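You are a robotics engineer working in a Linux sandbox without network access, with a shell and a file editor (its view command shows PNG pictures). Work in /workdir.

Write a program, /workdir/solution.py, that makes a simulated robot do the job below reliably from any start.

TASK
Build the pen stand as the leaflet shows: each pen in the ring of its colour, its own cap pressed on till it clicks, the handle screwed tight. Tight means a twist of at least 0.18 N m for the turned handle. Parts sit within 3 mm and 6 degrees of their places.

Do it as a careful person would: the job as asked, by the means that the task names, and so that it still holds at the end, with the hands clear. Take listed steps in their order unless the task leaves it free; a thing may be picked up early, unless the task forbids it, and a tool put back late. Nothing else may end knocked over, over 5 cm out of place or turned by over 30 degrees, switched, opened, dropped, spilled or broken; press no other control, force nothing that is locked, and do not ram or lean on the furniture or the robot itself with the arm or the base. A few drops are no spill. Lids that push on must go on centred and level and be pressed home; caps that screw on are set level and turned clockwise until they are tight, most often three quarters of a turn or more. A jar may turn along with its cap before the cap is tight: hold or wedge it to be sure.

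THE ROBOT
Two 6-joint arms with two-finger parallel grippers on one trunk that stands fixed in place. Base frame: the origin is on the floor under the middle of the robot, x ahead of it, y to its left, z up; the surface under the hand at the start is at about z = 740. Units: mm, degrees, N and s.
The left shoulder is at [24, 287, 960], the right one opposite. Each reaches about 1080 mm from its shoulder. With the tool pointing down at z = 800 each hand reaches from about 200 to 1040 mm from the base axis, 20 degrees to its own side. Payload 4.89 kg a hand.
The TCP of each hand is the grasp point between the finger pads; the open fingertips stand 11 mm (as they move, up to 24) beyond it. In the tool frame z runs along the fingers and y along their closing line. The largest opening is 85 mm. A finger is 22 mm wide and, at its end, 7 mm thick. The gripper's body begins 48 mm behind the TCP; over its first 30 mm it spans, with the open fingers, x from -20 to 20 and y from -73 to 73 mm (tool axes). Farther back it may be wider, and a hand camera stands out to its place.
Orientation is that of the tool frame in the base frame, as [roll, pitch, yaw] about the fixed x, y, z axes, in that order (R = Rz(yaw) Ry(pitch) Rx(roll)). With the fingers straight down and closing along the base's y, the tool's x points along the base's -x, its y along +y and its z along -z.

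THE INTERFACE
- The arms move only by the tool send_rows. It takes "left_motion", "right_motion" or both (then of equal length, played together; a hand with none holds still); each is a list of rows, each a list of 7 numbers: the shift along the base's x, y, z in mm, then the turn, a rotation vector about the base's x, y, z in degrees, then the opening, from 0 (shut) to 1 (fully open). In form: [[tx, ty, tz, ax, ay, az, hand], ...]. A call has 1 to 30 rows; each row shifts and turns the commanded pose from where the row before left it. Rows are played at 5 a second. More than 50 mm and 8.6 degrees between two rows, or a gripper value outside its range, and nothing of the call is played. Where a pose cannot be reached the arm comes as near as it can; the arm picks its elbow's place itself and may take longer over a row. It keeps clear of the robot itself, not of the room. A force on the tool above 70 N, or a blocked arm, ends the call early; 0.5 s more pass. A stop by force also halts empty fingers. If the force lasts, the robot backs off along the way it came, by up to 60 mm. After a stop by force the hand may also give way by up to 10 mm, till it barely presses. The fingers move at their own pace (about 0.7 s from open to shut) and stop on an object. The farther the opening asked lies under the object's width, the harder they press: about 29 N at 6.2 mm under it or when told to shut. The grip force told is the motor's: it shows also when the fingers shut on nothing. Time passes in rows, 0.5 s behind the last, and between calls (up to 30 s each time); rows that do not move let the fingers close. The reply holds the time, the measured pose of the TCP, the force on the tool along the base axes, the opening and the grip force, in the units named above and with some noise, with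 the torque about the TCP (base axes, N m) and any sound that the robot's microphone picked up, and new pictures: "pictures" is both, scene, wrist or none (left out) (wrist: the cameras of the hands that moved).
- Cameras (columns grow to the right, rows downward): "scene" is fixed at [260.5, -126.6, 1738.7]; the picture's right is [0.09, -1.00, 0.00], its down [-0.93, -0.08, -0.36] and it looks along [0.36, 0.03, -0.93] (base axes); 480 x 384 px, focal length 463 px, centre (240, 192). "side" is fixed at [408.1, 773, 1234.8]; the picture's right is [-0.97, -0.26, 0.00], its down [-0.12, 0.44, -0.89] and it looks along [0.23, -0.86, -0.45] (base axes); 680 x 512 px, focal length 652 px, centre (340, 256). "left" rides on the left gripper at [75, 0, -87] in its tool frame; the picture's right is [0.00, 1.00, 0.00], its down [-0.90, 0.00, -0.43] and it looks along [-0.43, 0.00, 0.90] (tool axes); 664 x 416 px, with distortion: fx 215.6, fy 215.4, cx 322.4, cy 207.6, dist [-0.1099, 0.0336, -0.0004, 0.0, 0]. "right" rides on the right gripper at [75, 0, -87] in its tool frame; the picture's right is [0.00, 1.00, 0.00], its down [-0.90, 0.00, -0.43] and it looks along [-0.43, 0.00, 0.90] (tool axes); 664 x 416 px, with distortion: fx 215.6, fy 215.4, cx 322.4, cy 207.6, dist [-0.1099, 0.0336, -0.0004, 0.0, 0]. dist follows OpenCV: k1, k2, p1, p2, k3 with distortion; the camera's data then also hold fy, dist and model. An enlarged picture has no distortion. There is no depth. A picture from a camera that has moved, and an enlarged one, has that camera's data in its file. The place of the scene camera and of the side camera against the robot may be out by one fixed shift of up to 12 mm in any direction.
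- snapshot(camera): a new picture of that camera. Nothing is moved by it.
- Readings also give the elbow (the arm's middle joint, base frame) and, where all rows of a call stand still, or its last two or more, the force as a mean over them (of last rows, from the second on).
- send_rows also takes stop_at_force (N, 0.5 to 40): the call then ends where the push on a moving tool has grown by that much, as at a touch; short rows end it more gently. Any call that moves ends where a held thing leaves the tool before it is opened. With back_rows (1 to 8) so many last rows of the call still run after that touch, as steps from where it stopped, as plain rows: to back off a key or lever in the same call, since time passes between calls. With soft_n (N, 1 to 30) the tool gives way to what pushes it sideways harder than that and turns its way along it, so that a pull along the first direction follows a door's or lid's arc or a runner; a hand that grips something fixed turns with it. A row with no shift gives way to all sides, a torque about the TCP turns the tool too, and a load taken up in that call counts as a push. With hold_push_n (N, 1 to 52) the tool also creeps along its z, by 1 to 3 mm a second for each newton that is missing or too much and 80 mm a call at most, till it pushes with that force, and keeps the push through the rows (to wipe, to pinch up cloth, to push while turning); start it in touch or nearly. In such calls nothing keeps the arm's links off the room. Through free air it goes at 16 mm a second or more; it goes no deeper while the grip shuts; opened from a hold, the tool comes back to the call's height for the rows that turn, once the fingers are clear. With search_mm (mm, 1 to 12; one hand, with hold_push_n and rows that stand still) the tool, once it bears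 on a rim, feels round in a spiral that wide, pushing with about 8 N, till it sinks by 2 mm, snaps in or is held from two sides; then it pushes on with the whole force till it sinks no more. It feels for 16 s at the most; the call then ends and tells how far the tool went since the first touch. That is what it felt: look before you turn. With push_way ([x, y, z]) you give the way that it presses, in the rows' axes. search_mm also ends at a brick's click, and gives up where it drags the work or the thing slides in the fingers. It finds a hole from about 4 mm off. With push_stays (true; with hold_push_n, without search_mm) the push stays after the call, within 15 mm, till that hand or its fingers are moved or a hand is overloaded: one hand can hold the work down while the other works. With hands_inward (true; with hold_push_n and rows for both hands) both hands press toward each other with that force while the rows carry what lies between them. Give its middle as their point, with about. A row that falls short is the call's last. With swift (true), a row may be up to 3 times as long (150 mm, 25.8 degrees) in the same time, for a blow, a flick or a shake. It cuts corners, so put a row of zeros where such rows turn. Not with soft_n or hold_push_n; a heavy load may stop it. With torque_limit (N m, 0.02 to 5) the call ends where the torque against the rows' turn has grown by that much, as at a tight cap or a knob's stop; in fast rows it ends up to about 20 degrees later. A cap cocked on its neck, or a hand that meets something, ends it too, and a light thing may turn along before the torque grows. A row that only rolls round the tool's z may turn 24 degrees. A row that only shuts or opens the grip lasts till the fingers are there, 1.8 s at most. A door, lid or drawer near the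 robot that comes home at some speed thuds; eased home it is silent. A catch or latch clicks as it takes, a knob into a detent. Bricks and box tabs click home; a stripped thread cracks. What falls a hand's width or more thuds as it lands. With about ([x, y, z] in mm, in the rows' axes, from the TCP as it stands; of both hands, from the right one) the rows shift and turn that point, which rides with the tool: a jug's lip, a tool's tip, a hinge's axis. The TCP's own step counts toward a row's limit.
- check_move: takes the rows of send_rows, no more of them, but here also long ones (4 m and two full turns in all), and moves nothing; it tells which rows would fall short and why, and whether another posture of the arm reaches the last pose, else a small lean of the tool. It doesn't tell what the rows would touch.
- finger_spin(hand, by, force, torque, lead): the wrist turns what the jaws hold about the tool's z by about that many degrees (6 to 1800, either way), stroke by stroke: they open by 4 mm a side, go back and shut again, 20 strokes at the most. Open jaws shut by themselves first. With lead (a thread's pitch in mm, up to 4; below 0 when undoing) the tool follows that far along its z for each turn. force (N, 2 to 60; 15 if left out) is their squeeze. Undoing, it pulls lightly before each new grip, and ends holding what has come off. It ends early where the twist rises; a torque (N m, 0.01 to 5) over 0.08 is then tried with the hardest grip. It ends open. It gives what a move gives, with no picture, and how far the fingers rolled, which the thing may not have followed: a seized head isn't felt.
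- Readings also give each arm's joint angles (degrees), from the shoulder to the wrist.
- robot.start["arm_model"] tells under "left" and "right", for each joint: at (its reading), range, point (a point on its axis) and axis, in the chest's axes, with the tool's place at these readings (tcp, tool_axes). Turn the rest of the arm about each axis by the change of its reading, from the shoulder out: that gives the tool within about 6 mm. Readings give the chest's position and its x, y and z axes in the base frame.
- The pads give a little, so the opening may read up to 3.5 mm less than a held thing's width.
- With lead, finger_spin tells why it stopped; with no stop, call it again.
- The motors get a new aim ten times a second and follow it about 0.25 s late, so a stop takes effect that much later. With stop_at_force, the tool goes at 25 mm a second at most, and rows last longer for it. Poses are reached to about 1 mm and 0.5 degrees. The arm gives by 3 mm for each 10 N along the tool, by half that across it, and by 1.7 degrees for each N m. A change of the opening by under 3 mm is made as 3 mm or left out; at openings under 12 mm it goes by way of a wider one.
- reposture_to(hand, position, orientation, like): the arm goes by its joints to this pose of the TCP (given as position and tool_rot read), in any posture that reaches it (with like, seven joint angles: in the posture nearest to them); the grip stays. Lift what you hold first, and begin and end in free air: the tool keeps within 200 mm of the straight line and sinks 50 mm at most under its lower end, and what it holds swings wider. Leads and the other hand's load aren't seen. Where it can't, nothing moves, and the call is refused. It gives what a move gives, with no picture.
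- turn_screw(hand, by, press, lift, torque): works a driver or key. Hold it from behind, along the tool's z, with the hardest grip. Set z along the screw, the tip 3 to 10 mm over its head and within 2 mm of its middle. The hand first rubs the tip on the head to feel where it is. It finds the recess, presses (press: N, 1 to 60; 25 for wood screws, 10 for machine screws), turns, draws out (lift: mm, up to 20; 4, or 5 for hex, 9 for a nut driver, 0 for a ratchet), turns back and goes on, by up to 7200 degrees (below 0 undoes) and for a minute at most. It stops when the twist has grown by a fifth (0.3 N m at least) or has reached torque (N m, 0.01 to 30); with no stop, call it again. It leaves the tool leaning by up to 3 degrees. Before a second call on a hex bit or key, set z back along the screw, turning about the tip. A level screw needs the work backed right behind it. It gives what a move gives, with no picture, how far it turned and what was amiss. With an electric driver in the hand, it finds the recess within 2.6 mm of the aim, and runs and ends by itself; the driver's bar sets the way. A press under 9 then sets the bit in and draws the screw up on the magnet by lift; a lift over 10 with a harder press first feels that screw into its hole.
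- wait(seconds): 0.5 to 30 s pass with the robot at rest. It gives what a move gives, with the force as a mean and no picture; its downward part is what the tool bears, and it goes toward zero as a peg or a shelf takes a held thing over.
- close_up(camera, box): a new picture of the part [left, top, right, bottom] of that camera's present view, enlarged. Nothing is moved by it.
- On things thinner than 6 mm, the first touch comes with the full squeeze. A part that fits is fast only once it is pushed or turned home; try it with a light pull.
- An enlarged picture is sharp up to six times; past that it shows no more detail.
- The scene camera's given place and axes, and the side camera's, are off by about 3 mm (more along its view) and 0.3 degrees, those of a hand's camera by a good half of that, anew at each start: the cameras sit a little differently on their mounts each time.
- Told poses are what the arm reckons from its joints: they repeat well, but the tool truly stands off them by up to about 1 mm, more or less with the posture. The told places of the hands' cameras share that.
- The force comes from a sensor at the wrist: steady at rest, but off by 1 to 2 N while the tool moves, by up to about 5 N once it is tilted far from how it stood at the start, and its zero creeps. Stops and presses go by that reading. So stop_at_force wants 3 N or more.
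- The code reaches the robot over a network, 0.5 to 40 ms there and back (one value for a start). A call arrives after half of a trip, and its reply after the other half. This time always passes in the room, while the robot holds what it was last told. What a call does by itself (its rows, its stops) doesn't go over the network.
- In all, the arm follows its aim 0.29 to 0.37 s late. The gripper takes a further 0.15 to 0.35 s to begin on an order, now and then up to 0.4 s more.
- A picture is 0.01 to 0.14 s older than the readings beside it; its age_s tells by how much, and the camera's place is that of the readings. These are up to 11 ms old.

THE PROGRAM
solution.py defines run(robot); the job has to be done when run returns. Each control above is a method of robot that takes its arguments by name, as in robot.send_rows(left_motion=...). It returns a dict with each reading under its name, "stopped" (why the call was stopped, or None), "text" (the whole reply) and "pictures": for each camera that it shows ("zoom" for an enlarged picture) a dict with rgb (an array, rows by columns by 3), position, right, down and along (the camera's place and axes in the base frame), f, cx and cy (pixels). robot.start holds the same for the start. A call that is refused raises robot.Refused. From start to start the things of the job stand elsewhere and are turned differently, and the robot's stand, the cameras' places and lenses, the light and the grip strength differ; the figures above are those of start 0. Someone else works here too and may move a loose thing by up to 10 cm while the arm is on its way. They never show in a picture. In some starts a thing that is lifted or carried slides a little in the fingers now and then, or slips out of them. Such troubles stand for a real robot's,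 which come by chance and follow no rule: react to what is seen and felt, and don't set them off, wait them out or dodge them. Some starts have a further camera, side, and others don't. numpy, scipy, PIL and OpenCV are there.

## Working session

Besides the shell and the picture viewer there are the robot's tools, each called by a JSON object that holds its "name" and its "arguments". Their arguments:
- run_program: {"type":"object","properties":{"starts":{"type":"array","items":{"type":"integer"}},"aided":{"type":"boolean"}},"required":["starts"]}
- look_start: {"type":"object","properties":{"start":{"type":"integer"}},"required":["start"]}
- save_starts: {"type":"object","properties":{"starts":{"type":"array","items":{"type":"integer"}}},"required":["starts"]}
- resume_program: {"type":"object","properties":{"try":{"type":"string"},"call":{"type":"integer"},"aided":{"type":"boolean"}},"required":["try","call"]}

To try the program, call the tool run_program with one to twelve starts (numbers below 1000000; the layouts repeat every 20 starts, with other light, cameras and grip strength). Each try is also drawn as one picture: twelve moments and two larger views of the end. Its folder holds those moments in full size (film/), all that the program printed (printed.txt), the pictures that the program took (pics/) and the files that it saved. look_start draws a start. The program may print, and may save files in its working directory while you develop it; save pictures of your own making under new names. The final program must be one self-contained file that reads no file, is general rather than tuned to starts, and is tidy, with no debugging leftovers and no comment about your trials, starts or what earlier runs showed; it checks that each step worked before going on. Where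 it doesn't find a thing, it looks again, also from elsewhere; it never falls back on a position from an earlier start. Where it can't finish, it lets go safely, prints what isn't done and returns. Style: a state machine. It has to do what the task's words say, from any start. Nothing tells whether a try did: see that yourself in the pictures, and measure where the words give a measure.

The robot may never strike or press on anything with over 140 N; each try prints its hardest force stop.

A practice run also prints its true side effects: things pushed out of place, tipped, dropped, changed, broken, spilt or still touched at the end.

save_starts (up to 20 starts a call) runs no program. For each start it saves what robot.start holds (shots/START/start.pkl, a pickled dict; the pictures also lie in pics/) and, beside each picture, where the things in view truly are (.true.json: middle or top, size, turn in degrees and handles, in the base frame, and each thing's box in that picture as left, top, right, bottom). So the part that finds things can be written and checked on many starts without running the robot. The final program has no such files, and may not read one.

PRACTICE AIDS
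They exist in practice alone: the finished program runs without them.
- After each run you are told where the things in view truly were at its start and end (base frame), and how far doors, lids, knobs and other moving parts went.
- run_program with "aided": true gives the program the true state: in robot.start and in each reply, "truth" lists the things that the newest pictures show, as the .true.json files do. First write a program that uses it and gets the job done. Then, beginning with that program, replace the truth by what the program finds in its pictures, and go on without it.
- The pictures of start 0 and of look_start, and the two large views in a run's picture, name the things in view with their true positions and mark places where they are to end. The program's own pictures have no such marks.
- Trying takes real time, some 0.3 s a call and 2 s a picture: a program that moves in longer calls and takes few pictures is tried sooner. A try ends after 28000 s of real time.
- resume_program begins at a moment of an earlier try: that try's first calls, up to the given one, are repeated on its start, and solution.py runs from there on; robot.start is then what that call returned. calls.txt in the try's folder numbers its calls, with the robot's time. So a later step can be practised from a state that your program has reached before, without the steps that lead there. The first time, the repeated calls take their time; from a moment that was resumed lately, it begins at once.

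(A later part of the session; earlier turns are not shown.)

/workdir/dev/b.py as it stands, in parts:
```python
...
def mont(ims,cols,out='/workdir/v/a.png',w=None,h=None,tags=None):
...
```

{"name": "run_program", "arguments": {"starts": [205,206,207,208,209,211,212,213,214,215,217,219]}}

```text
start 205: the program ran to its end; ended at 1251 s after 637 calls; force stops 0; side effects: none; picture: runs/031_start205/film.png
truly, at the start (base frame, mm): wooden sleeve middle [689.0, 253.0, 771.0], turned -37.0 degrees; clear guide disc middle [782.0, 384.0, 761.0], turned -81.0 degrees; red paint pen middle [595.0, 239.0, 812.0], turned -90.0 degrees; orange paint pen middle [775.0, 215.0, 812.0], turned -90.0 degrees; yellow paint pen middle [595.0, 380.0, 812.0], turned -90.0 degrees; green paint pen middle [720.0, 215.0, 812.0], turned -90.0 degrees; blue paint pen middle [595.0, 286.0, 812.0], turned -90.0 degrees; purple paint pen middle [595.0, 192.0, 812.0], turned -90.0 degrees; pink paint pen middle [595.0, 333.0, 812.0], turned -90.0 degrees; red pen cap middle [542.0, 55.0, 755.0], turned 61.0 degrees; orange pen cap middle [757.0, 46.0, 759.0], turned 54.0 degrees; yellow pen cap middle [725.0, -19.0, 759.0], turned 80.0 degrees; green pen cap middle [502.0, -283.0, 748.0], turned 45.0 degrees; blue pen cap middle [606.0, -63.0, 759.0], turned -89.0 degrees; purple pen cap middle [732.0, -214.0, 759.0], turned 177.0 degrees; pink pen cap middle [818.0, -181.0, 748.0], turned -178.0 degrees
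truly, at the end (base frame, mm): wooden sleeve middle [650.0, 80.0, 795.0], turned 2.0 degrees; clear guide disc middle [649.0, 79.0, 825.0], turned -90.0 degrees; red paint pen middle [599.0, 79.0, 824.0], turned -31.0 degrees; orange paint pen middle [618.0, 41.0, 824.0], turned -170.0 degrees; yellow paint pen middle [661.0, 31.0, 824.0], turned -50.0 degrees; green paint pen middle [695.0, 59.0, 824.0], turned -80.0 degrees; blue paint pen middle [695.0, 102.0, 824.0], turned 30.0 degrees; purple paint pen middle [661.0, 128.0, 824.0], turned -140.0 degrees; pink paint pen middle [619.0, 119.0, 824.0], turned -60.0 degrees; red pen cap middle [599.0, 79.0, 872.0], turned -172.0 degrees; orange pen cap middle [618.0, 41.0, 872.0], turned 171.0 degrees; yellow pen cap middle [661.0, 31.0, 872.0], turned -180.0 degrees; green pen cap middle [695.0, 58.0, 872.0], turned 179.0 degrees; blue pen cap middle [695.0, 102.0, 872.0], turned 139.0 degrees; purple pen cap middle [661.0, 128.0, 872.0], turned 179.0 degrees; pink pen cap middle [619.0, 119.0, 872.0], turned -170.0 degrees
insert: the left arm was stopped: stopped in row 5 (left hand): the held thing left the tool; the commanded pose is now the measured one
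the sleeve is in its place
the disc is in its place
the red pen is in its place
the orange pen is in its place
the yellow pen is in its place
the green pen is in its place
the blue pen is in its place
the purple pen is in its place
the pink pen is in its place
the red cap is in its place
the orange cap is in its place
the yellow cap is in its place
the green cap is in its place
the blue cap is in its place
the purple cap is in its place
the pink cap is in its place
hand_over: the right arm was stopped: stopped in row 9 (right hand): the held thing left the tool; the commanded pose is now the measured one
the handle is in its place
the pen stand is built

start 206: the program ran to its end; ended at 1117 s after 554 calls; force stops 0; side effects: none; picture: runs/031_start206/film.png
truly, at the start (base frame, mm): wooden sleeve middle [475.0, -288.0, 771.0], turned -175.0 degrees; clear guide disc middle [707.0, 244.0, 761.0], turned -150.0 degrees; red paint pen middle [495.0, 89.0, 812.0], turned -90.0 degrees; orange paint pen middle [675.0, 65.0, 812.0], turned -90.0 degrees; yellow paint pen middle [495.0, 230.0, 812.0], turned -90.0 degrees; green paint pen middle [620.0, 65.0, 812.0], turned -90.0 degrees; blue paint pen middle [495.0, 136.0, 812.0], turned -90.0 degrees; purple paint pen middle [495.0, 42.0, 812.0], turned -90.0 degrees; pink paint pen middle [495.0, 183.0, 812.0], turned -90.0 degrees; red pen cap middle [656.0, -161.0, 759.0], turned 134.0 degrees; orange pen cap middle [613.0, -169.0, 759.0], turned -73.0 degrees; yellow pen cap middle [600.0, -337.0, 759.0], turned -36.0 degrees; green pen cap middle [434.0, -438.0, 748.0], turned -46.0 degrees; blue pen cap middle [664.0, -205.0, 759.0], turned 87.0 degrees; purple pen cap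 middle [680.0, -315.0, 759.0], turned 46.0 degrees; pink pen cap middle [540.0, -249.0, 759.0], turned 19.0 degrees
truly, at the end (base frame, mm): wooden sleeve middle [550.0, -70.0, 795.0], turned 179.0 degrees; clear guide disc middle [550.0, -70.0, 825.0], turned -143.0 degrees; red paint pen middle [500.0, -70.0, 824.0], turned -31.0 degrees; orange paint pen middle [519.0, -109.0, 824.0], turned -121.0 degrees; yellow paint pen middle [561.0, -119.0, 824.0], turned -51.0 degrees; green paint pen middle [595.0, -93.0, 824.0], turned -81.0 degrees; blue paint pen middle [596.0, -49.0, 824.0], turned 29.0 degrees; purple paint pen middle [562.0, -21.0, 824.0], turned -141.0 degrees; pink paint pen middle [520.0, -30.0, 824.0], turned -61.0 degrees; red pen cap middle [500.0, -70.0, 872.0], turned 179.0 degrees; orange pen cap middle [519.0, -109.0, 872.0], turned 176.0 degrees; yellow pen cap middle [561.0, -119.0, 872.0], turned 178.0 degrees; green pen cap middle [595.0, -93.0, 872.0], turned 178.0 degrees; blue pen cap middle [596.0, -49.0, 872.0], turned 139.0 degrees; purple pen cap middle [562.0, -21.0, 872.0], turned 178.0 degrees; pink pen cap middle [520.0, -30.0, 872.0], turned -171.0 degrees
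the sleeve is in its place
the disc is in its place
the red pen is in its place
the orange pen is in its place
the yellow pen is in its place
the green pen is in its place
the blue pen is in its place
the purple pen is in its place
the pink pen is in its place
the red cap is in its place
the orange cap is in its place
the yellow cap is in its place
the green cap is in its place
the blue cap is in its place
the purple cap is in its place
the pink cap is in its place
the handle is in its place
the pen stand is built

start 207: the program ran to its end; ended at 1092 s after 561 calls; force stops 0; side effects: none; picture: runs/031_start207/film.png
truly, at the start (base frame, mm): wooden sleeve middle [712.0, 129.0, 771.0], turned -25.0 degrees; clear guide disc middle [654.0, 333.0, 761.0], turned 98.0 degrees; red paint pen middle [545.0, 239.0, 812.0], turned -90.0 degrees; orange paint pen middle [725.0, 215.0, 812.0], turned -90.0 degrees; yellow paint pen middle [545.0, 380.0, 812.0], turned -90.0 degrees; green paint pen middle [670.0, 215.0, 812.0], turned -90.0 degrees; blue paint pen middle [545.0, 286.0, 812.0], turned -90.0 degrees; purple paint pen middle [545.0, 192.0, 812.0], turned -90.0 degrees; pink paint pen middle [545.0, 333.0, 812.0], turned -90.0 degrees; red pen cap middle [648.0, -26.0, 759.0], turned 134.0 degrees; orange pen cap middle [694.0, -35.0, 759.0], turned 104.0 degrees; yellow pen cap middle [712.0, -91.0, 759.0], turned 81.0 degrees; green pen cap middle [507.0, -225.0, 759.0], turned 29.0 degrees; blue pen cap middle [724.0, -204.0, 759.0], turned -23.0 degrees; purple pen cap middle [669.0, -255.0, 759.0], turned 113.0 degrees; pink pen cap middle [590.0, 196.0, 759.0], turned 71.0 degrees
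truly, at the end (base frame, mm): wooden sleeve middle [600.0, 80.0, 795.0], turned -9.0 degrees; clear guide disc middle [601.0, 80.0, 825.0], turned 116.0 degrees; red paint pen middle [550.0, 79.0, 824.0], turned -29.0 degrees; orange paint pen middle [569.0, 41.0, 824.0], turned -170.0 degrees; yellow paint pen middle [612.0, 31.0, 824.0], turned -50.0 degrees; green paint pen middle [645.0, 58.0, 824.0], turned -80.0 degrees; blue paint pen middle [646.0, 102.0, 824.0], turned 30.0 degrees; purple paint pen middle [612.0, 128.0, 824.0], turned -140.0 degrees; pink paint pen middle [569.0, 119.0, 824.0], turned -61.0 degrees; red pen cap middle [550.0, 79.0, 872.0], turned -179.0 degrees; orange pen cap middle [569.0, 41.0, 872.0], turned 169.0 degrees; yellow pen cap middle [612.0, 31.0, 872.0], turned -180.0 degrees; green pen cap middle [645.0, 58.0, 872.0], turned 179.0 degrees; blue pen cap middle [646.0, 102.0, 872.0], turned 139.0 degrees; purple pen cap middle [612.0, 128.0, 872.0], turned 179.0 degrees; pink pen cap middle [569.0, 119.0, 872.0], turned 21.0 degrees
the sleeve is in its place
the disc is in its place
the red pen is in its place
the orange pen is in its place
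the yellow pen is in its place
the green pen is in its place
the blue pen is in its place
the purple pen is in its place
the pink pen is in its place
the red cap is in its place
the orange cap is in its place
the yellow cap is in its place
the green cap is in its place
the blue cap is in its place
the purple cap is in its place
the pink cap is in its place
the handle is in its place
the pen stand is built

start 208: the program ran to its end; ended at 1046 s after 540 calls; force stops 0; side effects: none; picture: runs/031_start208/film.png
truly, at the start (base frame, mm): wooden sleeve middle [694.0, -331.0, 771.0], turned 84.0 degrees; clear guide disc middle [673.0, 288.0, 761.0], turned 106.0 degrees; red paint pen middle [545.0, 139.0, 812.0], turned -90.0 degrees; orange paint pen middle [725.0, 115.0, 812.0], turned -90.0 degrees; yellow paint pen middle [545.0, 280.0, 812.0], turned -90.0 degrees; green paint pen middle [670.0, 115.0, 812.0], turned -90.0 degrees; blue paint pen middle [545.0, 186.0, 812.0], turned -90.0 degrees; purple paint pen middle [545.0, 92.0, 812.0], turned -90.0 degrees; pink paint pen middle [545.0, 233.0, 812.0], turned -90.0 degrees; red pen cap middle [671.0, -189.0, 759.0], turned -102.0 degrees; orange pen cap middle [714.0, -168.0, 759.0], turned 64.0 degrees; yellow pen cap middle [672.0, -273.0, 759.0], turned 7.0 degrees; green pen cap middle [486.0, -383.0, 748.0], turned -113.0 degrees; blue pen cap middle [578.0, -248.0, 759.0], turned 164.0 degrees; purple pen cap middle [580.0, -143.0, 759.0], turned -83.0 degrees; pink pen cap middle [703.0, 53.0, 759.0], turned 45.0 degrees
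truly, at the end (base frame, mm): wooden sleeve middle [601.0, -20.0, 795.0], turned 83.0 degrees; clear guide disc middle [601.0, -20.0, 825.0], turned 115.0 degrees; red paint pen middle [551.0, -19.0, 824.0], turned -30.0 degrees; orange paint pen middle [568.0, -59.0, 824.0], turned -161.0 degrees; yellow paint pen middle [612.0, -68.0, 824.0], turned -50.0 degrees; green paint pen middle [645.0, -42.0, 824.0], turned -80.0 degrees; blue paint pen middle [645.0, 2.0, 824.0], turned 30.0 degrees; purple paint pen middle [612.0, 29.0, 824.0], turned -141.0 degrees; pink paint pen middle [570.0, 19.0, 824.0], turned -60.0 degrees; red pen cap middle [551.0, -19.0, 872.0], turned 178.0 degrees; orange pen cap middle [568.0, -59.0, 872.0], turned -173.0 degrees; yellow pen cap middle [612.0, -68.0, 872.0], turned 179.0 degrees; green pen cap middle [645.0, -42.0, 872.0], turned 173.0 degrees; blue pen cap middle [645.0, 2.0, 872.0], turned 141.0 degrees; purple pen cap middle [612.0, 29.0, 872.0], turned -173.0 degrees; pink pen cap middle [570.0, 19.0, 872.0], turned 17.0 degrees
the sleeve is in its place
the disc is in its place
the red pen is in its place
the orange pen is in its place
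the yellow pen is in its place
the green pen is in its place
the blue pen is in its place
the purple pen is in its place
the pink pen is in its place
the red cap is in its place
the orange cap is in its place
the yellow cap is in its place
the green cap is in its place
the blue cap is in its place
the purple cap is in its place
the pink cap is in its place
the handle is in its place
the pen stand is built

start 209: the program ran to its end; ended at 1218 s after 642 calls; force stops 0; side effects: none; picture: runs/031_start209/film.png
truly, at the start (base frame, mm): wooden sleeve middle [700.0, -90.0, 771.0], turned -174.0 degrees; clear guide disc middle [675.0, 361.0, 761.0], turned 143.0 degrees; red paint pen middle [545.0, 189.0, 812.0], turned -90.0 degrees; orange paint pen middle [725.0, 165.0, 812.0], turned -90.0 degrees; yellow paint pen middle [545.0, 330.0, 812.0], turned -90.0 degrees; green paint pen middle [670.0, 165.0, 812.0], turned -90.0 degrees; blue paint pen middle [545.0, 236.0, 812.0], turned -90.0 degrees; purple paint pen middle [545.0, 142.0, 812.0], turned -90.0 degrees; pink paint pen middle [545.0, 283.0, 812.0], turned -90.0 degrees; red pen cap middle [648.0, -291.0, 759.0], turned -32.0 degrees; orange pen cap middle [703.0, 40.0, 759.0], turned 99.0 degrees; yellow pen cap middle [567.0, -191.0, 759.0], turned 10.0 degrees; green pen cap middle [513.0, -243.0, 759.0], turned -109.0 degrees; blue pen cap middle [661.0, -160.0, 759.0], turned -149.0 degrees; purple pen cap middle [583.0, -295.0, 759.0], turned -96.0 degrees; pink pen cap middle [555.0, -82.0, 759.0], turned 25.0 degrees
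truly, at the end (base frame, mm): wooden sleeve middle [602.0, 33.0, 795.0], turned 180.0 degrees; clear guide disc middle [602.0, 33.0, 825.0], turned 164.0 degrees; red paint pen middle [552.0, 35.0, 824.0], turned -34.0 degrees; orange paint pen middle [569.0, -5.0, 824.0], turned -173.0 degrees; yellow paint pen middle [610.0, -16.0, 824.0], turned -54.0 degrees; green paint pen middle [646.0, 9.0, 824.0], turned -83.0 degrees; blue paint pen middle [648.0, 52.0, 824.0], turned 27.0 degrees; purple paint pen middle [616.0, 81.0, 824.0], turned -143.0 degrees; pink paint pen middle [573.0, 74.0, 824.0], turned -63.0 degrees; red pen cap middle [552.0, 35.0, 872.0], turned 178.0 degrees; orange pen cap middle [569.0, -5.0, 872.0], turned -12.0 degrees; yellow pen cap middle [610.0, -16.0, 872.0], turned 178.0 degrees; green pen cap middle [646.0, 9.0, 872.0], turned 178.0 degrees; blue pen cap middle [648.0, 52.0, 872.0], turned 140.0 degrees; purple pen cap middle [616.0, 81.0, 872.0], turned 178.0 degrees; pink pen cap middle [573.0, 74.0, 872.0], turned -165.0 degrees
the sleeve is in its place
the disc is in its place
the red pen is in its place
the orange pen is in its place
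the yellow pen is in its place
the green pen is in its place
the blue pen is in its place
the purple pen is in its place
the pink pen is in its place
the red cap is in its place
insert: the right arm was stopped: stopped in row 7 (right hand): the held thing left the tool; the commanded pose is now the measured one
hand_over: the left arm was stopped: stopped in row 6 (left hand): the held thing left the tool; the commanded pose is now the measured one
the yellow cap is in its place
the green cap is in its place
the purple cap is in its place
the pink cap is in its place
the orange cap is in its place
the blue cap is in its place
the handle is in its place
the pen stand is built

start 211: the program ran to its end; ended at 1132 s after 580 calls; force stops 0; side effects: none; picture: runs/031_start211/film.png
truly, at the start (base frame, mm): wooden sleeve middle [659.0, -257.0, 771.0], turned -55.0 degrees; clear guide disc middle [777.0, 409.0, 761.0], turned 171.0 degrees; red paint pen middle [595.0, 239.0, 812.0], turned -90.0 degrees; orange paint pen middle [775.0, 215.0, 812.0], turned -90.0 degrees; yellow paint pen middle [595.0, 380.0, 812.0], turned -90.0 degrees; green paint pen middle [720.0, 215.0, 812.0], turned -90.0 degrees; blue paint pen middle [595.0, 286.0, 812.0], turned -90.0 degrees; purple paint pen middle [595.0, 192.0, 812.0], turned -90.0 degrees; pink paint pen middle [595.0, 333.0, 812.0], turned -90.0 degrees; red pen cap middle [500.0, -155.0, 748.0], turned -153.0 degrees; orange pen cap middle [622.0, -143.0, 759.0], turned -54.0 degrees; yellow pen cap middle [557.0, -37.0, 759.0], turned 59.0 degrees; green pen cap middle [613.0, -300.0, 748.0], turned -2.0 degrees; blue pen cap middle [763.0, -226.0, 759.0], turned 97.0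 degrees; purple pen cap middle [750.0, -86.0, 759.0], turned 142.0 degrees; pink pen cap middle [714.0, -58.0, 759.0], turned 93.0 degrees
truly, at the end (base frame, mm): wooden sleeve middle [650.0, 79.0, 795.0], turned -62.0 degrees; clear guide disc middle [650.0, 80.0, 825.0], turned 160.0 degrees; red paint pen middle [601.0, 85.0, 824.0], turned -36.0 degrees; orange paint pen middle [615.0, 44.0, 824.0], turned -177.0 degrees; yellow paint pen middle [656.0, 30.0, 824.0], turned -59.0 degrees; green paint pen middle [692.0, 52.0, 824.0], turned -87.0 degrees; blue paint pen middle [697.0, 96.0, 824.0], turned 23.0 degrees; purple paint pen middle [666.0, 126.0, 824.0], turned -147.0 degrees; pink paint pen middle [624.0, 122.0, 824.0], turned -54.0 degrees; red pen cap middle [601.0, 85.0, 872.0], turned 138.0 degrees; orange pen cap middle [615.0, 44.0, 872.0], turned 140.0 degrees; yellow pen cap middle [656.0, 30.0, 872.0], turned 173.0 degrees; green pen cap middle [692.0, 52.0, 872.0], turned -42.0 degrees; blue pen cap middle [697.0, 96.0, 872.0], turned 135.0 degrees; purple pen cap middle [666.0, 126.0, 872.0], turned 171.0 degrees; pink pen cap middle [624.0, 122.0, 872.0], turned -174.0 degrees
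the sleeve is in its place
the disc is in its place
the red pen is in its place
the orange pen is in its place
the yellow pen is in its place
the green pen is in its place
the blue pen is in its place
the purple pen is in its place
the pink pen is in its place
the red cap is in its place
the orange cap is in its place
the yellow cap is in its place
hand_over: the right arm was stopped: stopped in row 17 (right hand): the held thing left the tool; the commanded pose is now the measured one
the green cap is in its place
the blue cap is in its place
the pink cap is in its place
the purple cap is in its place
the handle is in its place
the pen stand is built

start 212: the program ran to its end; ended at 568 s after 340 calls; force stops 0; side effects: none; picture: runs/031_start212/film.png
truly, at the start (base frame, mm): wooden sleeve middle [464.0, -141.0, 771.0], turned -17.0 degrees; clear guide disc middle [622.0, 360.0, 761.0], turned -8.0 degrees; red paint pen middle [495.0, 239.0, 812.0], turned -90.0 degrees; orange paint pen middle [675.0, 215.0, 812.0], turned -90.0 degrees; yellow paint pen middle [495.0, 380.0, 812.0], turned -90.0 degrees; green paint pen middle [620.0, 215.0, 812.0], turned -90.0 degrees; blue paint pen middle [495.0, 286.0, 812.0], turned -90.0 degrees; purple paint pen middle [495.0, 192.0, 812.0], turned -90.0 degrees; pink paint pen middle [495.0, 333.0, 812.0], turned -90.0 degrees; red pen cap middle [615.0, -165.0, 759.0], turned 157.0 degrees; orange pen cap middle [575.0, -20.0, 759.0], turned 66.0 degrees; yellow pen cap middle [419.0, -74.0, 748.0], turned -46.0 degrees; green pen cap middle [423.0, -198.0, 748.0], turned -177.0 degrees; blue pen cap middle [676.0, -221.0, 759.0], turned -53.0 degrees; purple pen cap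 middle [522.0, -170.0, 759.0], turned -115.0 degrees; pink pen cap middle [508.0, -42.0, 759.0], turned 7.0 degrees
truly, at the end (base frame, mm): wooden sleeve middle [550.0, 80.0, 795.0], turned -17.0 degrees; clear guide disc middle [551.0, 80.0, 825.0], turned 14.0 degrees; red paint pen middle [365.0, 3.0, 748.0], turned -14.0 degrees; orange paint pen middle [519.0, 40.0, 824.0], turned -90.0 degrees; yellow paint pen middle [562.0, 32.0, 824.0], turned -50.0 degrees; green paint pen middle [596.0, 58.0, 824.0], turned -80.0 degrees; blue paint pen middle [596.0, 101.0, 824.0], turned 30.0 degrees; purple paint pen middle [561.0, 128.0, 824.0], turned -141.0 degrees; pink paint pen middle [520.0, 119.0, 824.0], turned -90.0 degrees; red pen cap middle [615.0, -165.0, 759.0], turned 157.0 degrees; orange pen cap middle [640.0, -72.0, 759.0], turned 66.0 degrees; yellow pen cap middle [419.0, -74.0, 748.0], turned -46.0 degrees; green pen cap middle [423.0, -198.0, 748.0], turned -177.0 degrees; blue pen cap middle [676.0, -221.0, 759.0], turned -53.0 degrees; purple pen cap middle [522.0, -170.0, 759.0], turned -115.0 degrees; pink pen cap middle [508.0, -42.0, 759.0], turned 7.0 degrees
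the sleeve is in its place
the disc is in its place
insert: the fingers span 11.6 mm, not the red pen
insert: the fingers span 11.6 mm, not the red pen
insert: the fingers span 11.6 mm, not the red pen
the orange pen is in its place
the yellow pen is in its place
the green pen is in its place
the blue pen is in its place
the purple pen is in its place
the pink pen is in its place
insert: the red pen is blocked 31 mm above its seat
insert: the hand has no room at the place of the red pen
insert: the hand has no room at the place of the red pen
not done: red pen, red cap, orange cap, yellow cap, green cap, blue cap, purple cap, pink cap, handle

start 213: the program ran to its end; ended at 1090 s after 554 calls; force stops 0; side effects: none; picture: runs/031_start213/film.png
truly, at the start (base frame, mm): wooden sleeve middle [546.0, -98.0, 771.0], turned -41.0 degrees; clear guide disc middle [634.0, 370.0, 761.0], turned -155.0 degrees; red paint pen middle [495.0, 239.0, 812.0], turned -90.0 degrees; orange paint pen middle [675.0, 215.0, 812.0], turned -90.0 degrees; yellow paint pen middle [495.0, 380.0, 812.0], turned -90.0 degrees; green paint pen middle [620.0, 215.0, 812.0], turned -90.0 degrees; blue paint pen middle [495.0, 286.0, 812.0], turned -90.0 degrees; purple paint pen middle [495.0, 192.0, 812.0], turned -90.0 degrees; pink paint pen middle [495.0, 333.0, 812.0], turned -90.0 degrees; red pen cap middle [591.0, -115.0, 759.0], turned -54.0 degrees; orange pen cap middle [609.0, -247.0, 759.0], turned 146.0 degrees; yellow pen cap middle [698.0, -168.0, 759.0], turned 19.0 degrees; green pen cap middle [493.0, -306.0, 748.0], turned -135.0 degrees; blue pen cap middle [644.0, -130.0, 759.0], turned -113.0 degrees; purple pen cap middle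 [455.0, -147.0, 759.0], turned 47.0 degrees; pink pen cap middle [638.0, -80.0, 759.0], turned -99.0 degrees
truly, at the end (base frame, mm): wooden sleeve middle [550.0, 81.0, 795.0], turned -88.0 degrees; clear guide disc middle [551.0, 81.0, 825.0], turned -144.0 degrees; red paint pen middle [501.0, 83.0, 824.0], turned -33.0 degrees; orange paint pen middle [518.0, 43.0, 824.0], turned -172.0 degrees; yellow paint pen middle [559.0, 32.0, 824.0], turned -53.0 degrees; green paint pen middle [595.0, 57.0, 824.0], turned -83.0 degrees; blue paint pen middle [597.0, 100.0, 824.0], turned 27.0 degrees; purple paint pen middle [564.0, 129.0, 824.0], turned -143.0 degrees; pink paint pen middle [522.0, 121.0, 824.0], turned -63.0 degrees; red pen cap middle [501.0, 83.0, 872.0], turned 158.0 degrees; orange pen cap middle [518.0, 43.0, 872.0], turned 177.0 degrees; yellow pen cap middle [559.0, 32.0, 872.0], turned 178.0 degrees; green pen cap middle [595.0, 57.0, 872.0], turned 177.0 degrees; blue pen cap middle [597.0, 100.0, 872.0], turned 137.0 degrees; purple pen cap middle [564.0, 129.0, 872.0], turned 178.0 degrees; pink pen cap middle [522.0, 121.0, 872.0], turned -173.0 degrees
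the sleeve is in its place
the disc is in its place
the red pen is in its place
the orange pen is in its place
the yellow pen is in its place
the green pen is in its place
the blue pen is in its place
the purple pen is in its place
the pink pen is in its place
the orange cap is in its place
hand_over: the yellow cap is the wrong way round
the yellow cap is in its place
the green cap is in its place
the blue cap is in its place
the red cap is in its place
the purple cap is in its place
the pink cap is in its place
the handle is in its place
the pen stand is built

start 214: the program ran to its end; ended at 1110 s after 568 calls; force stops 0; side effects: none; picture: runs/031_start214/film.png
truly, at the start (base frame, mm): wooden sleeve middle [722.0, -232.0, 771.0], turned -81.0 degrees; clear guide disc middle [793.0, 337.0, 761.0], turned 55.0 degrees; red paint pen middle [645.0, 239.0, 812.0], turned -90.0 degrees; orange paint pen middle [825.0, 215.0, 812.0], turned -90.0 degrees; yellow paint pen middle [645.0, 380.0, 812.0], turned -90.0 degrees; green paint pen middle [770.0, 215.0, 812.0], turned -90.0 degrees; blue paint pen middle [645.0, 286.0, 812.0], turned -90.0 degrees; purple paint pen middle [645.0, 192.0, 812.0], turned -90.0 degrees; pink paint pen middle [645.0, 333.0, 812.0], turned -90.0 degrees; red pen cap middle [715.0, 180.0, 759.0], turned -90.0 degrees; orange pen cap middle [533.0, 75.0, 748.0], turned -32.0 degrees; yellow pen cap middle [809.0, 88.0, 759.0], turned 103.0 degrees; green pen cap middle [640.0, -313.0, 748.0], turned -102.0 degrees; blue pen cap middle [594.0, -171.0, 756.0], turned 78.0 degrees; purple pen cap middle [917.0, -149.0, 748.0], turned -159.0 degrees; pink pen cap middle [568.0, 233.0, 748.0],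 turned 167.0 degrees
truly, at the end (base frame, mm): wooden sleeve middle [700.0, 81.0, 795.0], turned -83.0 degrees; clear guide disc middle [700.0, 80.0, 825.0], turned 62.0 degrees; red paint pen middle [651.0, 82.0, 824.0], turned -33.0 degrees; orange paint pen middle [668.0, 42.0, 824.0], turned -172.0 degrees; yellow paint pen middle [710.0, 31.0, 824.0], turned -52.0 degrees; green paint pen middle [744.0, 56.0, 824.0], turned -82.0 degrees; blue paint pen middle [747.0, 100.0, 824.0], turned 28.0 degrees; purple paint pen middle [714.0, 128.0, 824.0], turned -143.0 degrees; pink paint pen middle [671.0, 121.0, 824.0], turned -62.0 degrees; red pen cap middle [651.0, 82.0, 872.0], turned -8.0 degrees; orange pen cap middle [668.0, 42.0, 872.0], turned 50.0 degrees; yellow pen cap middle [710.0, 31.0, 872.0], turned -1.0 degrees; green pen cap middle [744.0, 56.0, 872.0], turned 178.0 degrees; blue pen cap middle [747.0, 100.0, 872.0], turned 139.0 degrees; purple pen cap middle [714.0, 128.0, 872.0], turned 176.0 degrees; pink pen cap middle [671.0, 121.0, 872.0], turned -137.0 degrees
the sleeve is in its place
the disc is in its place
the red pen is in its place
the orange pen is in its place
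the yellow pen is in its place
the green pen is in its place
the blue pen is in its place
the purple pen is in its place
the pink pen is in its place
the red cap is in its place
the orange cap is in its place
hand_over: the yellow cap is the wrong way round
the yellow cap is in its place
the green cap is in its place
the blue cap is in its place
the purple cap is in its place
the pink cap is in its place
the handle is in its place
the pen stand is built

start 215: the program ran to its end; ended at 1085 s after 544 calls; force stops 0; side effects: none; picture: runs/031_start215/film.png
truly, at the start (base frame, mm): wooden sleeve middle [530.0, -54.0, 751.0], turned 101.0 degrees; clear guide disc middle [798.0, 408.0, 761.0], turned 26.0 degrees; red paint pen middle [595.0, 239.0, 812.0], turned -90.0 degrees; orange paint pen middle [775.0, 215.0, 812.0], turned -90.0 degrees; yellow paint pen middle [595.0, 380.0, 812.0], turned -90.0 degrees; green paint pen middle [720.0, 215.0, 812.0], turned -90.0 degrees; blue paint pen middle [595.0, 286.0, 812.0], turned -90.0 degrees; purple paint pen middle [595.0, 192.0, 812.0], turned -90.0 degrees; pink paint pen middle [595.0, 333.0, 812.0], turned -90.0 degrees; red pen cap middle [674.0, 226.0, 759.0], turned -78.0 degrees; orange pen cap middle [643.0, -246.0, 759.0], turned -100.0 degrees; yellow pen cap middle [740.0, -57.0, 759.0], turned 104.0 degrees; green pen cap middle [556.0, -281.0, 754.0], turned 176.0 degrees; blue pen cap middle [705.0, -139.0, 759.0], turned -140.0 degrees; purple pen cap middle [734.0, -256.0, 759.0], turned 109.0 degrees; pink pen cap middle [646.0, 285.0, 759.0], turned -16.0 degrees
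truly, at the end (base frame, mm): wooden sleeve middle [650.0, 81.0, 795.0], turned 102.0 degrees; clear guide disc middle [650.0, 80.0, 825.0], turned 9.0 degrees; red paint pen middle [601.0, 83.0, 824.0], turned -35.0 degrees; orange paint pen middle [616.0, 43.0, 824.0], turned -174.0 degrees; yellow paint pen middle [658.0, 30.0, 824.0], turned -54.0 degrees; green paint pen middle [694.0, 55.0, 824.0], turned -84.0 degrees; blue paint pen middle [697.0, 98.0, 824.0], turned 26.0 degrees; purple paint pen middle [665.0, 128.0, 824.0], turned -144.0 degrees; pink paint pen middle [622.0, 121.0, 824.0], turned -65.0 degrees; red pen cap middle [601.0, 83.0, 872.0], turned -4.0 degrees; orange pen cap middle [616.0, 43.0, 872.0], turned 177.0 degrees; yellow pen cap middle [658.0, 30.0, 872.0], turned 176.0 degrees; green pen cap middle [694.0, 55.0, 872.0], turned 177.0 degrees; blue pen cap middle [697.0, 98.0, 872.0], turned 138.0 degrees; purple pen cap middle [665.0, 128.0, 872.0], turned 176.0 degrees; pink pen cap middle [622.0, 121.0, 872.0], turned 17.0 degrees
the sleeve is in its place
the disc is in its place
the red pen is in its place
the orange pen is in its place
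the yellow pen is in its place
the green pen is in its place
the blue pen is in its place
the purple pen is in its place
the pink pen is in its place
the red cap is in its place
the orange cap is in its place
the yellow cap is in its place
the green cap is in its place
the blue cap is in its place
the purple cap is in its place
the pink cap is in its place
the handle is in its place
the pen stand is built

start 217: the program ran to its end; ended at 439 s after 293 calls; force stops 0; side effects: pen blue is still touched; picture: runs/031_start217/film.png
truly, at the start (base frame, mm): wooden sleeve middle [700.0, -29.0, 771.0], turned -85.0 degrees; clear guide disc middle [736.0, 347.0, 761.0], turned 4.0 degrees; red paint pen middle [545.0, 189.0, 812.0], turned -90.0 degrees; orange paint pen middle [725.0, 165.0, 812.0], turned -90.0 degrees; yellow paint pen middle [545.0, 330.0, 812.0], turned -90.0 degrees; green paint pen middle [670.0, 165.0, 812.0], turned -90.0 degrees; blue paint pen middle [545.0, 236.0, 812.0], turned -90.0 degrees; purple paint pen middle [545.0, 142.0, 812.0], turned -90.0 degrees; pink paint pen middle [545.0, 283.0, 812.0], turned -90.0 degrees; red pen cap middle [583.0, -105.0, 759.0], turned 86.0 degrees; orange pen cap middle [664.0, -188.0, 759.0], turned 177.0 degrees; yellow pen cap middle [627.0, -255.0, 759.0], turned -159.0 degrees; green pen cap middle [564.0, -253.0, 759.0], turned -172.0 degrees; blue pen cap middle [664.0, -278.0, 759.0], turned -154.0 degrees; purple pen cap middle [536.0, -142.0, 760.0], turned -72.0 degrees; pink pen cap middle [619.0, -195.0, 759.0], turned 67.0 degrees
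truly, at the end (base frame, mm): wooden sleeve middle [599.0, 29.0, 795.0], turned -86.0 degrees; clear guide disc middle [599.0, 30.0, 825.0], turned 4.0 degrees; red paint pen middle [550.0, 39.0, 824.0], turned -32.0 degrees; orange paint pen middle [562.0, -3.0, 824.0], turned -163.0 degrees; yellow paint pen middle [602.0, -20.0, 824.0], turned -44.0 degrees; green paint pen middle [640.0, 1.0, 824.0], turned -82.0 degrees; blue paint pen middle [625.0, 200.0, 812.0], turned -47.0 degrees; purple paint pen middle [545.0, 142.0, 812.0], turned -90.0 degrees; pink paint pen middle [545.0, 283.0, 812.0], turned -90.0 degrees; red pen cap middle [583.0, -105.0, 759.0], turned 86.0 degrees; orange pen cap middle [664.0, -188.0, 759.0], turned 177.0 degrees; yellow pen cap middle [627.0, -255.0, 759.0], turned -159.0 degrees; green pen cap middle [564.0, -253.0, 759.0], turned -172.0 degrees; blue pen cap middle [664.0, -278.0, 759.0], turned -154.0 degrees; purple pen cap middle [536.0, -142.0, 759.0], turned -72.0 degrees; pink pen cap middle [619.0, -195.0, 759.0], turned 67.0 degrees
the sleeve is in its place
the disc is in its place
the red pen is in its place
the orange pen is in its place
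the yellow pen is in its place
the green pen is in its place
insert: the blue pen is blocked 72 mm above its seat
insert: the left hand did not get to [646.  55. 914.]
insert: the stand is not seen in its place
set_aside: the left arm was stopped: stopped in row 5 (left hand): the force on the tool changed by as much as was asked; the commanded pose now lies on the row's line, as far along as the tool got
insert: the stand is not seen in its place
insert: the stand is not seen in its place
not done: blue pen, purple pen, pink pen, red cap, orange cap, yellow cap, green cap, blue cap, purple cap, pink cap, handle

start 219: the program ran to its end; ended at 1102 s after 554 calls; force stops 0; side effects: none; picture: runs/031_start219/film.png
truly, at the start (base frame, mm): wooden sleeve middle [623.0, -113.0, 771.0], turned -111.0 degrees; clear guide disc middle [605.0, 292.0, 761.0], turned 158.0 degrees; red paint pen middle [495.0, 189.0, 812.0], turned -90.0 degrees; orange paint pen middle [675.0, 165.0, 812.0], turned -90.0 degrees; yellow paint pen middle [495.0, 330.0, 812.0], turned -90.0 degrees; green paint pen middle [620.0, 165.0, 812.0], turned -90.0 degrees; blue paint pen middle [495.0, 236.0, 812.0], turned -90.0 degrees; purple paint pen middle [495.0, 142.0, 812.0], turned -90.0 degrees; pink paint pen middle [495.0, 283.0, 812.0], turned -90.0 degrees; red pen cap middle [541.0, -122.0, 759.0], turned 31.0 degrees; orange pen cap middle [522.0, -170.0, 759.0], turned 25.0 degrees; yellow pen cap middle [597.0, -247.0, 759.0], turned 96.0 degrees; green pen cap middle [436.0, -242.0, 754.0], turned 63.0 degrees; blue pen cap middle [568.0, -288.0, 759.0], turned 136.0 degrees; purple pen cap middle [502.0, -73.0, 759.0], turned 20.0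 degrees; pink pen cap middle [644.0, -218.0, 759.0], turned -91.0 degrees
truly, at the end (base frame, mm): wooden sleeve middle [549.0, 30.0, 795.0], turned -109.0 degrees; clear guide disc middle [550.0, 30.0, 825.0], turned 168.0 degrees; red paint pen middle [500.0, 29.0, 824.0], turned -30.0 degrees; orange paint pen middle [519.0, -10.0, 824.0], turned -159.0 degrees; yellow paint pen middle [562.0, -19.0, 824.0], turned -50.0 degrees; green paint pen middle [594.0, 9.0, 824.0], turned -79.0 degrees; blue paint pen middle [594.0, 52.0, 824.0], turned 31.0 degrees; purple paint pen middle [560.0, 78.0, 824.0], turned -140.0 degrees; pink paint pen middle [518.0, 68.0, 824.0], turned -59.0 degrees; red pen cap middle [500.0, 29.0, 872.0], turned 167.0 degrees; orange pen cap middle [519.0, -10.0, 872.0], turned 169.0 degrees; yellow pen cap middle [562.0, -19.0, 872.0], turned -179.0 degrees; green pen cap middle [594.0, 9.0, 872.0], turned -163.0 degrees; blue pen cap middle [594.0, 52.0, 872.0], turned 142.0 degrees; purple pen cap middle [560.0, 78.0, 872.0], turned 180.0 degrees; pink pen cap middle [518.0, 68.0, 872.0], turned -169.0 degrees
the sleeve is in its place
the disc is in its place
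the red pen is in its place
the orange pen is in its place
the yellow pen is in its place
the green pen is in its place
the blue pen is in its place
the purple pen is in its place
the pink pen is in its place
the red cap is in its place
the orange cap is in its place
the yellow cap is in its place
the green cap is in its place
the blue cap is in its place
the purple cap is in its place
the pink cap is in its place
the handle is in its place
the pen stand is built
```

```bash
cd /workdir/runs; head -c 600 031_start217/calls.txt; echo; ls 031_start217/pics | wc -l; ls 031_start217/pics | tail -70 | tr '\n' ' '; sed -n '200,293p' 031_start217/calls.txt | cut -c1-140
```

```text
1 0.1 s snapshot
2 0.1 s snapshot
3 0.1 s snapshot
4 2.4 s send_rows
5 5.5 s send_rows
6 5.5 s close_up
7 9.3 s send_rows
8 9.4 s close_up
9 13.2 s send_rows
10 13.2 s close_up
11 14.5 s send_rows
12 14.6 s close_up
13 18.4 s send_rows
14 18.4 s close_up
15 20.8 s send_rows
16 20.8 s close_up
17 23.1 s send_rows
18 26.9 s send_rows
19 26.9 s close_up
20 30.7 s send_rows
21 30.7 s close_up
22 34.5 s send_rows
23 34.5 s close_up
24 36.1 s send_rows
25 36.1 s close_up
26 39.9 s send_rows
27 39.9 s close_up
28 42.3 s send_rows
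29 42.4 s close_up
30 44.7 s send_rows
31 44.7 s close_up
32 44.8 s clo
212
203_zoom.json 203_zoom.png 204_zoom.json 204_zoom.png 212_zoom.json 212_zoom.png 213_zoom.json 213_zoom.png 215_zoom.json 215_zoom.png 217_zoom.json 217_zoom.png 220_zoom.json 220_zoom.png 226_zoom.json 226_zoom.png 227_zoom.json 227_zoom.png 284_zoom.json 284_zoom.png 285_zoom.json 285_zoom.png 293_left.json 293_left.png 294_zoom.json 294_zoom.png 295_left.json 295_left.png 296_right.json 296_right.png 297_left.json 297_left.png 298_zoom.json 298_zoom.png 299_left.json 299_left.png 300_right.json 300_right.png 309_left.json 309_left.png 310_zoom.json 310_zoom.png 311_left.json 311_left.png 312_right.json 312_right.png 313_left.json 313_left.png 314_zoom.json 314_zoom.png 315_left.json 315_left.png 316_right.json 316_right.png 320_left.json 320_left.png 321_zoom.json 321_zoom.png 322_left.json 322_left.png 323_right.json 323_right.png 324_left.json 324_left.png 325_zoom.json 325_zoom.png 326_left.json 326_left.png 327_right.json 327_right.png 200 333.4 s send_rows
201 334.6 s send_rows
202 336.3 s send_rows
203 337.4 s send_rows
204 338.5 s send_rows
205 340.2 s send_rows
206 341.3 s send_rows
207 342.4 s send_rows
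208 344.1 s send_rows
209 345.2 s send_rows
210 346.3 s send_rows
211 348.0 s send_rows
212 349.1 s send_rows
213 350.2 s send_rows
214 351.9 s send_rows
215 353.0 s send_rows
216 354.1 s send_rows
217 355.9 s send_rows
218 357.0 s send_rows
219 358.1 s send_rows
220 359.9 s send_rows
221 361.0 s send_rows
222 362.1 s send_rows
223 363.8 s send_rows
224 364.9 s send_rows
225 366.0 s send_rows
226 367.7 s send_rows
227 368.8 s send_rows
228 369.9 s send_rows
229 371.6 s send_rows
230 372.7 s send_rows
231 373.8 s send_rows
232 375.5 s send_rows
233 376.6 s send_rows
234 377.7 s send_rows
235 379.4 s send_rows
236 380.5 s send_rows
237 381.6 s send_rows
238 383.3 s send_rows
239 384.4 s send_rows
240 385.5 s send_rows
241 387.2 s send_rows
242 388.3 s send_rows
243 389.4 s send_rows
244 391.1 s send_rows
245 392.2 s send_rows
246 394.8 s send_rows
247 397.4 s send_rows
248 397.5 s close_up
249 397.5 s close_up
250 400.8 s send_rows
251 402.5 s send_rows
252 403.6 s send_rows
253 404.7 s send_rows
254 407.2 s send_rows
255 408.5 s send_rows
256 411.2 s send_rows
257 411.2 s snapshot
258 411.3 s close_up
259 411.7 s snapshot
260 411.7 s snapshot
261 412.0 s snapshot
262 412.1 s close_up
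263 412.4 s snapshot
264 412.4 s snapshot
265 413.9 s send_rows
266 416.4 s send_rows
267 418.9 s send_rows
268 420.6 s send_rows
269 421.7 s send_rows
270 424.2 s send_rows
271 426.0 s send_rows
272 426.0 s snapshot
273 426.1 s close_up
274 426.4 s snapshot
275 426.4 s snapshot
276 426.8 s snapshot
277 426.9 s close_up
278 427.2 s snapshot
279 427.3 s snapshot
280 428.7 s send_rows
281 431.2 s send_rows
282 432.9 s send_rows
283 432.9 s snapshot
284 433.0 s close_up
285 433.4 s snapshot
286 433.4 s snapshot
287 433.8 s snapshot
288 433.8 s close_up
289 434.1 s snapshot
290 434.2 s snapshot
291 435.6 s send_rows
292 437.7 s send_rows
293 439.3 s send_rows
```

View /workdir/runs/031_start217/film.png

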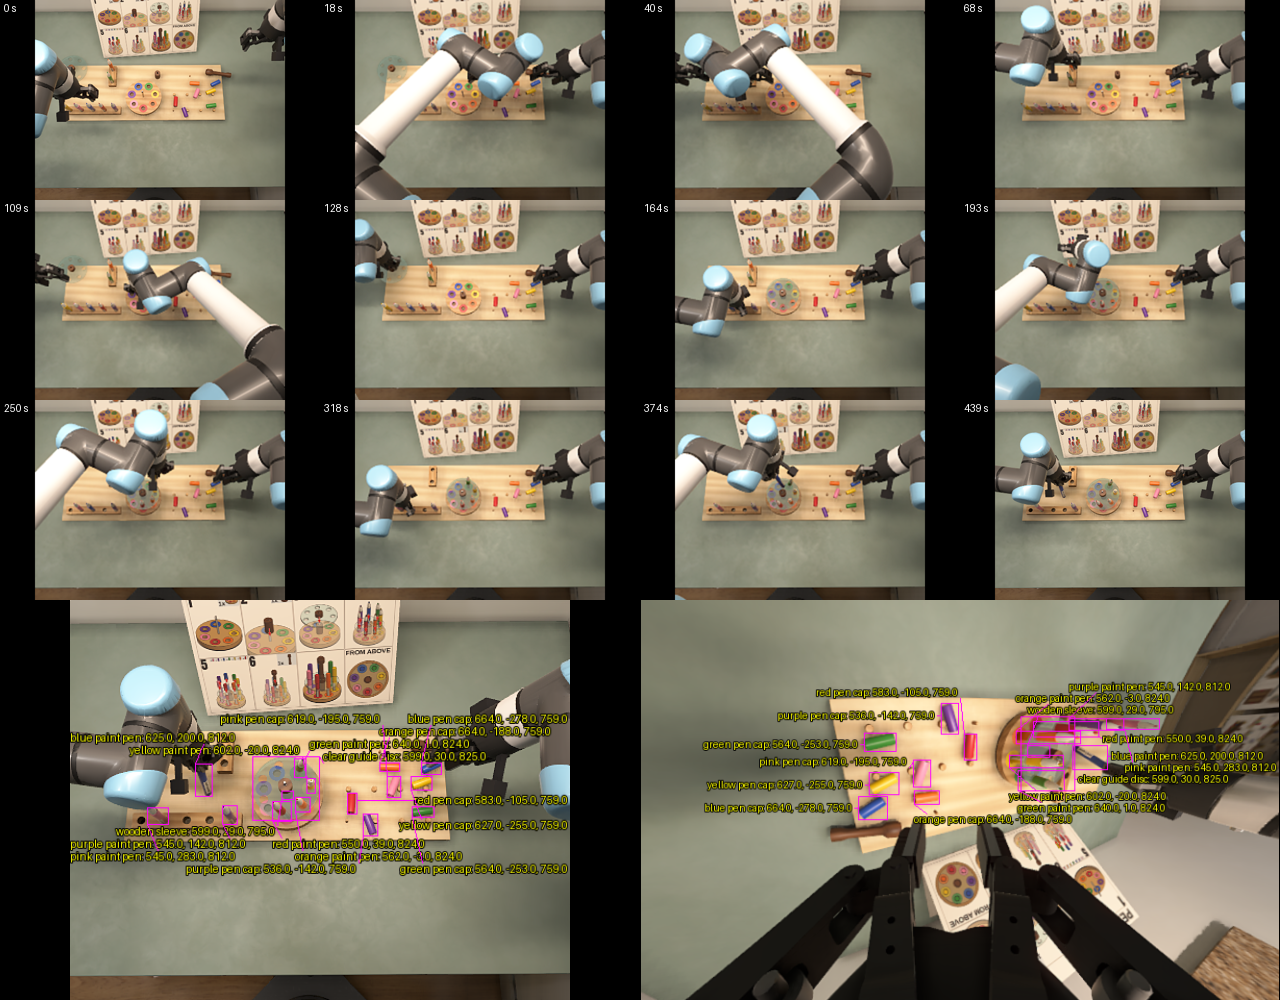

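```bash
cd /workdir/dev; ls ../runs/031_start212/pics | grep png | tr '\n' ' '; cat ../runs/031_start217/pics/226_zoom.json; cat > t32.py <<'E'
from b import *
d=sys.argv[1]
fs=[glob.glob(f'/workdir/runs/{d}/pics/{int(n):03d}_*.png')[0] for n in sys.argv[2:]]
mont([cv2.imread(f)[:,:,::-1] for f in fs],3,w=560,h=350,tags=[os.path.basename(f) for f in fs])
E
python t32.py 031_start217 204 220 226 227 284 285 293 294 296
```

```text
000_left.png 000_right.png 000_scene.png 000_side.png 001_scene.png 002_left.png 003_right.png 007_zoom.png 009_zoom.png 012_zoom.png 014_zoom.png 017_zoom.png 019_zoom.png 023_zoom.png 025_zoom.png 028_zoom.png 030_zoom.png 033_zoom.png 035_zoom.png 037_zoom.png 038_zoom.png 041_right.png 043_right.png 046_right.png 048_right.png 050_right.png 053_left.png 055_left.png 058_left.png 060_left.png 062_left.png 065_zoom.png 068_zoom.png 072_zoom.png 085_zoom.png 087_zoom.png 089_zoom.png 095_zoom.png 096_zoom.png 106_zoom.png 107_zoom.png 111_zoom.png 113_zoom.png 115_zoom.png 122_zoom.png 123_zoom.png 128_zoom.png 129_zoom.png 133_zoom.png 134_zoom.png 138_zoom.png 139_zoom.png 141_zoom.png 144_zoom.png 147_zoom.png 154_zoom.png 155_zoom.png 160_zoom.png 161_zoom.png 165_zoom.png 166_zoom.png 168_zoom.png 169_zoom.png 182_zoom.png 184_zoom.png 186_zoom.png 192_zoom.png 193_zoom.png 201_zoom.png 202_zoom.png 204_zoom.png 206_zoom.png 210_zoom.png 215_zoom.png 216_zoom.png 231_zoom.png 232_zoom.png 235_zoom.png 237_zoom.png 239_zoom.png 245_zoom.png 246_zoom.png 254_zoom.png 255_zoom.png 257_zoom.png 259_zoom.png 262_zoom.png 268_zoom.png 269_zoom.png 277_zoom.png 278_zoom.png 280_zoom.png 282_zoom.png 284_zoom.png 290_zoom.png 291_zoom.png 298_zoom.png 299_zoom.png 301_zoom.png 303_zoom.png 306_zoom.png 311_zoom.png 312_zoom.png 320_zoom.png 321_zoom.png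 323_zoom.png 325_zoom.png 327_zoom.png 329_zoom.png 333_zoom.png 339_zoom.png 340_zoom.png 349_zoom.png 350_zoom.png {"position": [571.3, 51.3, 1082.4], "right": [-0.0017, 1.0, -0.0042], "down": [0.9048, 0.0033, 0.4258], "along": [0.4258, -0.0031, -0.9048], "f": 274.2, "cx": 356.4, "cy": 193.4, "age_s": 0.04}
```

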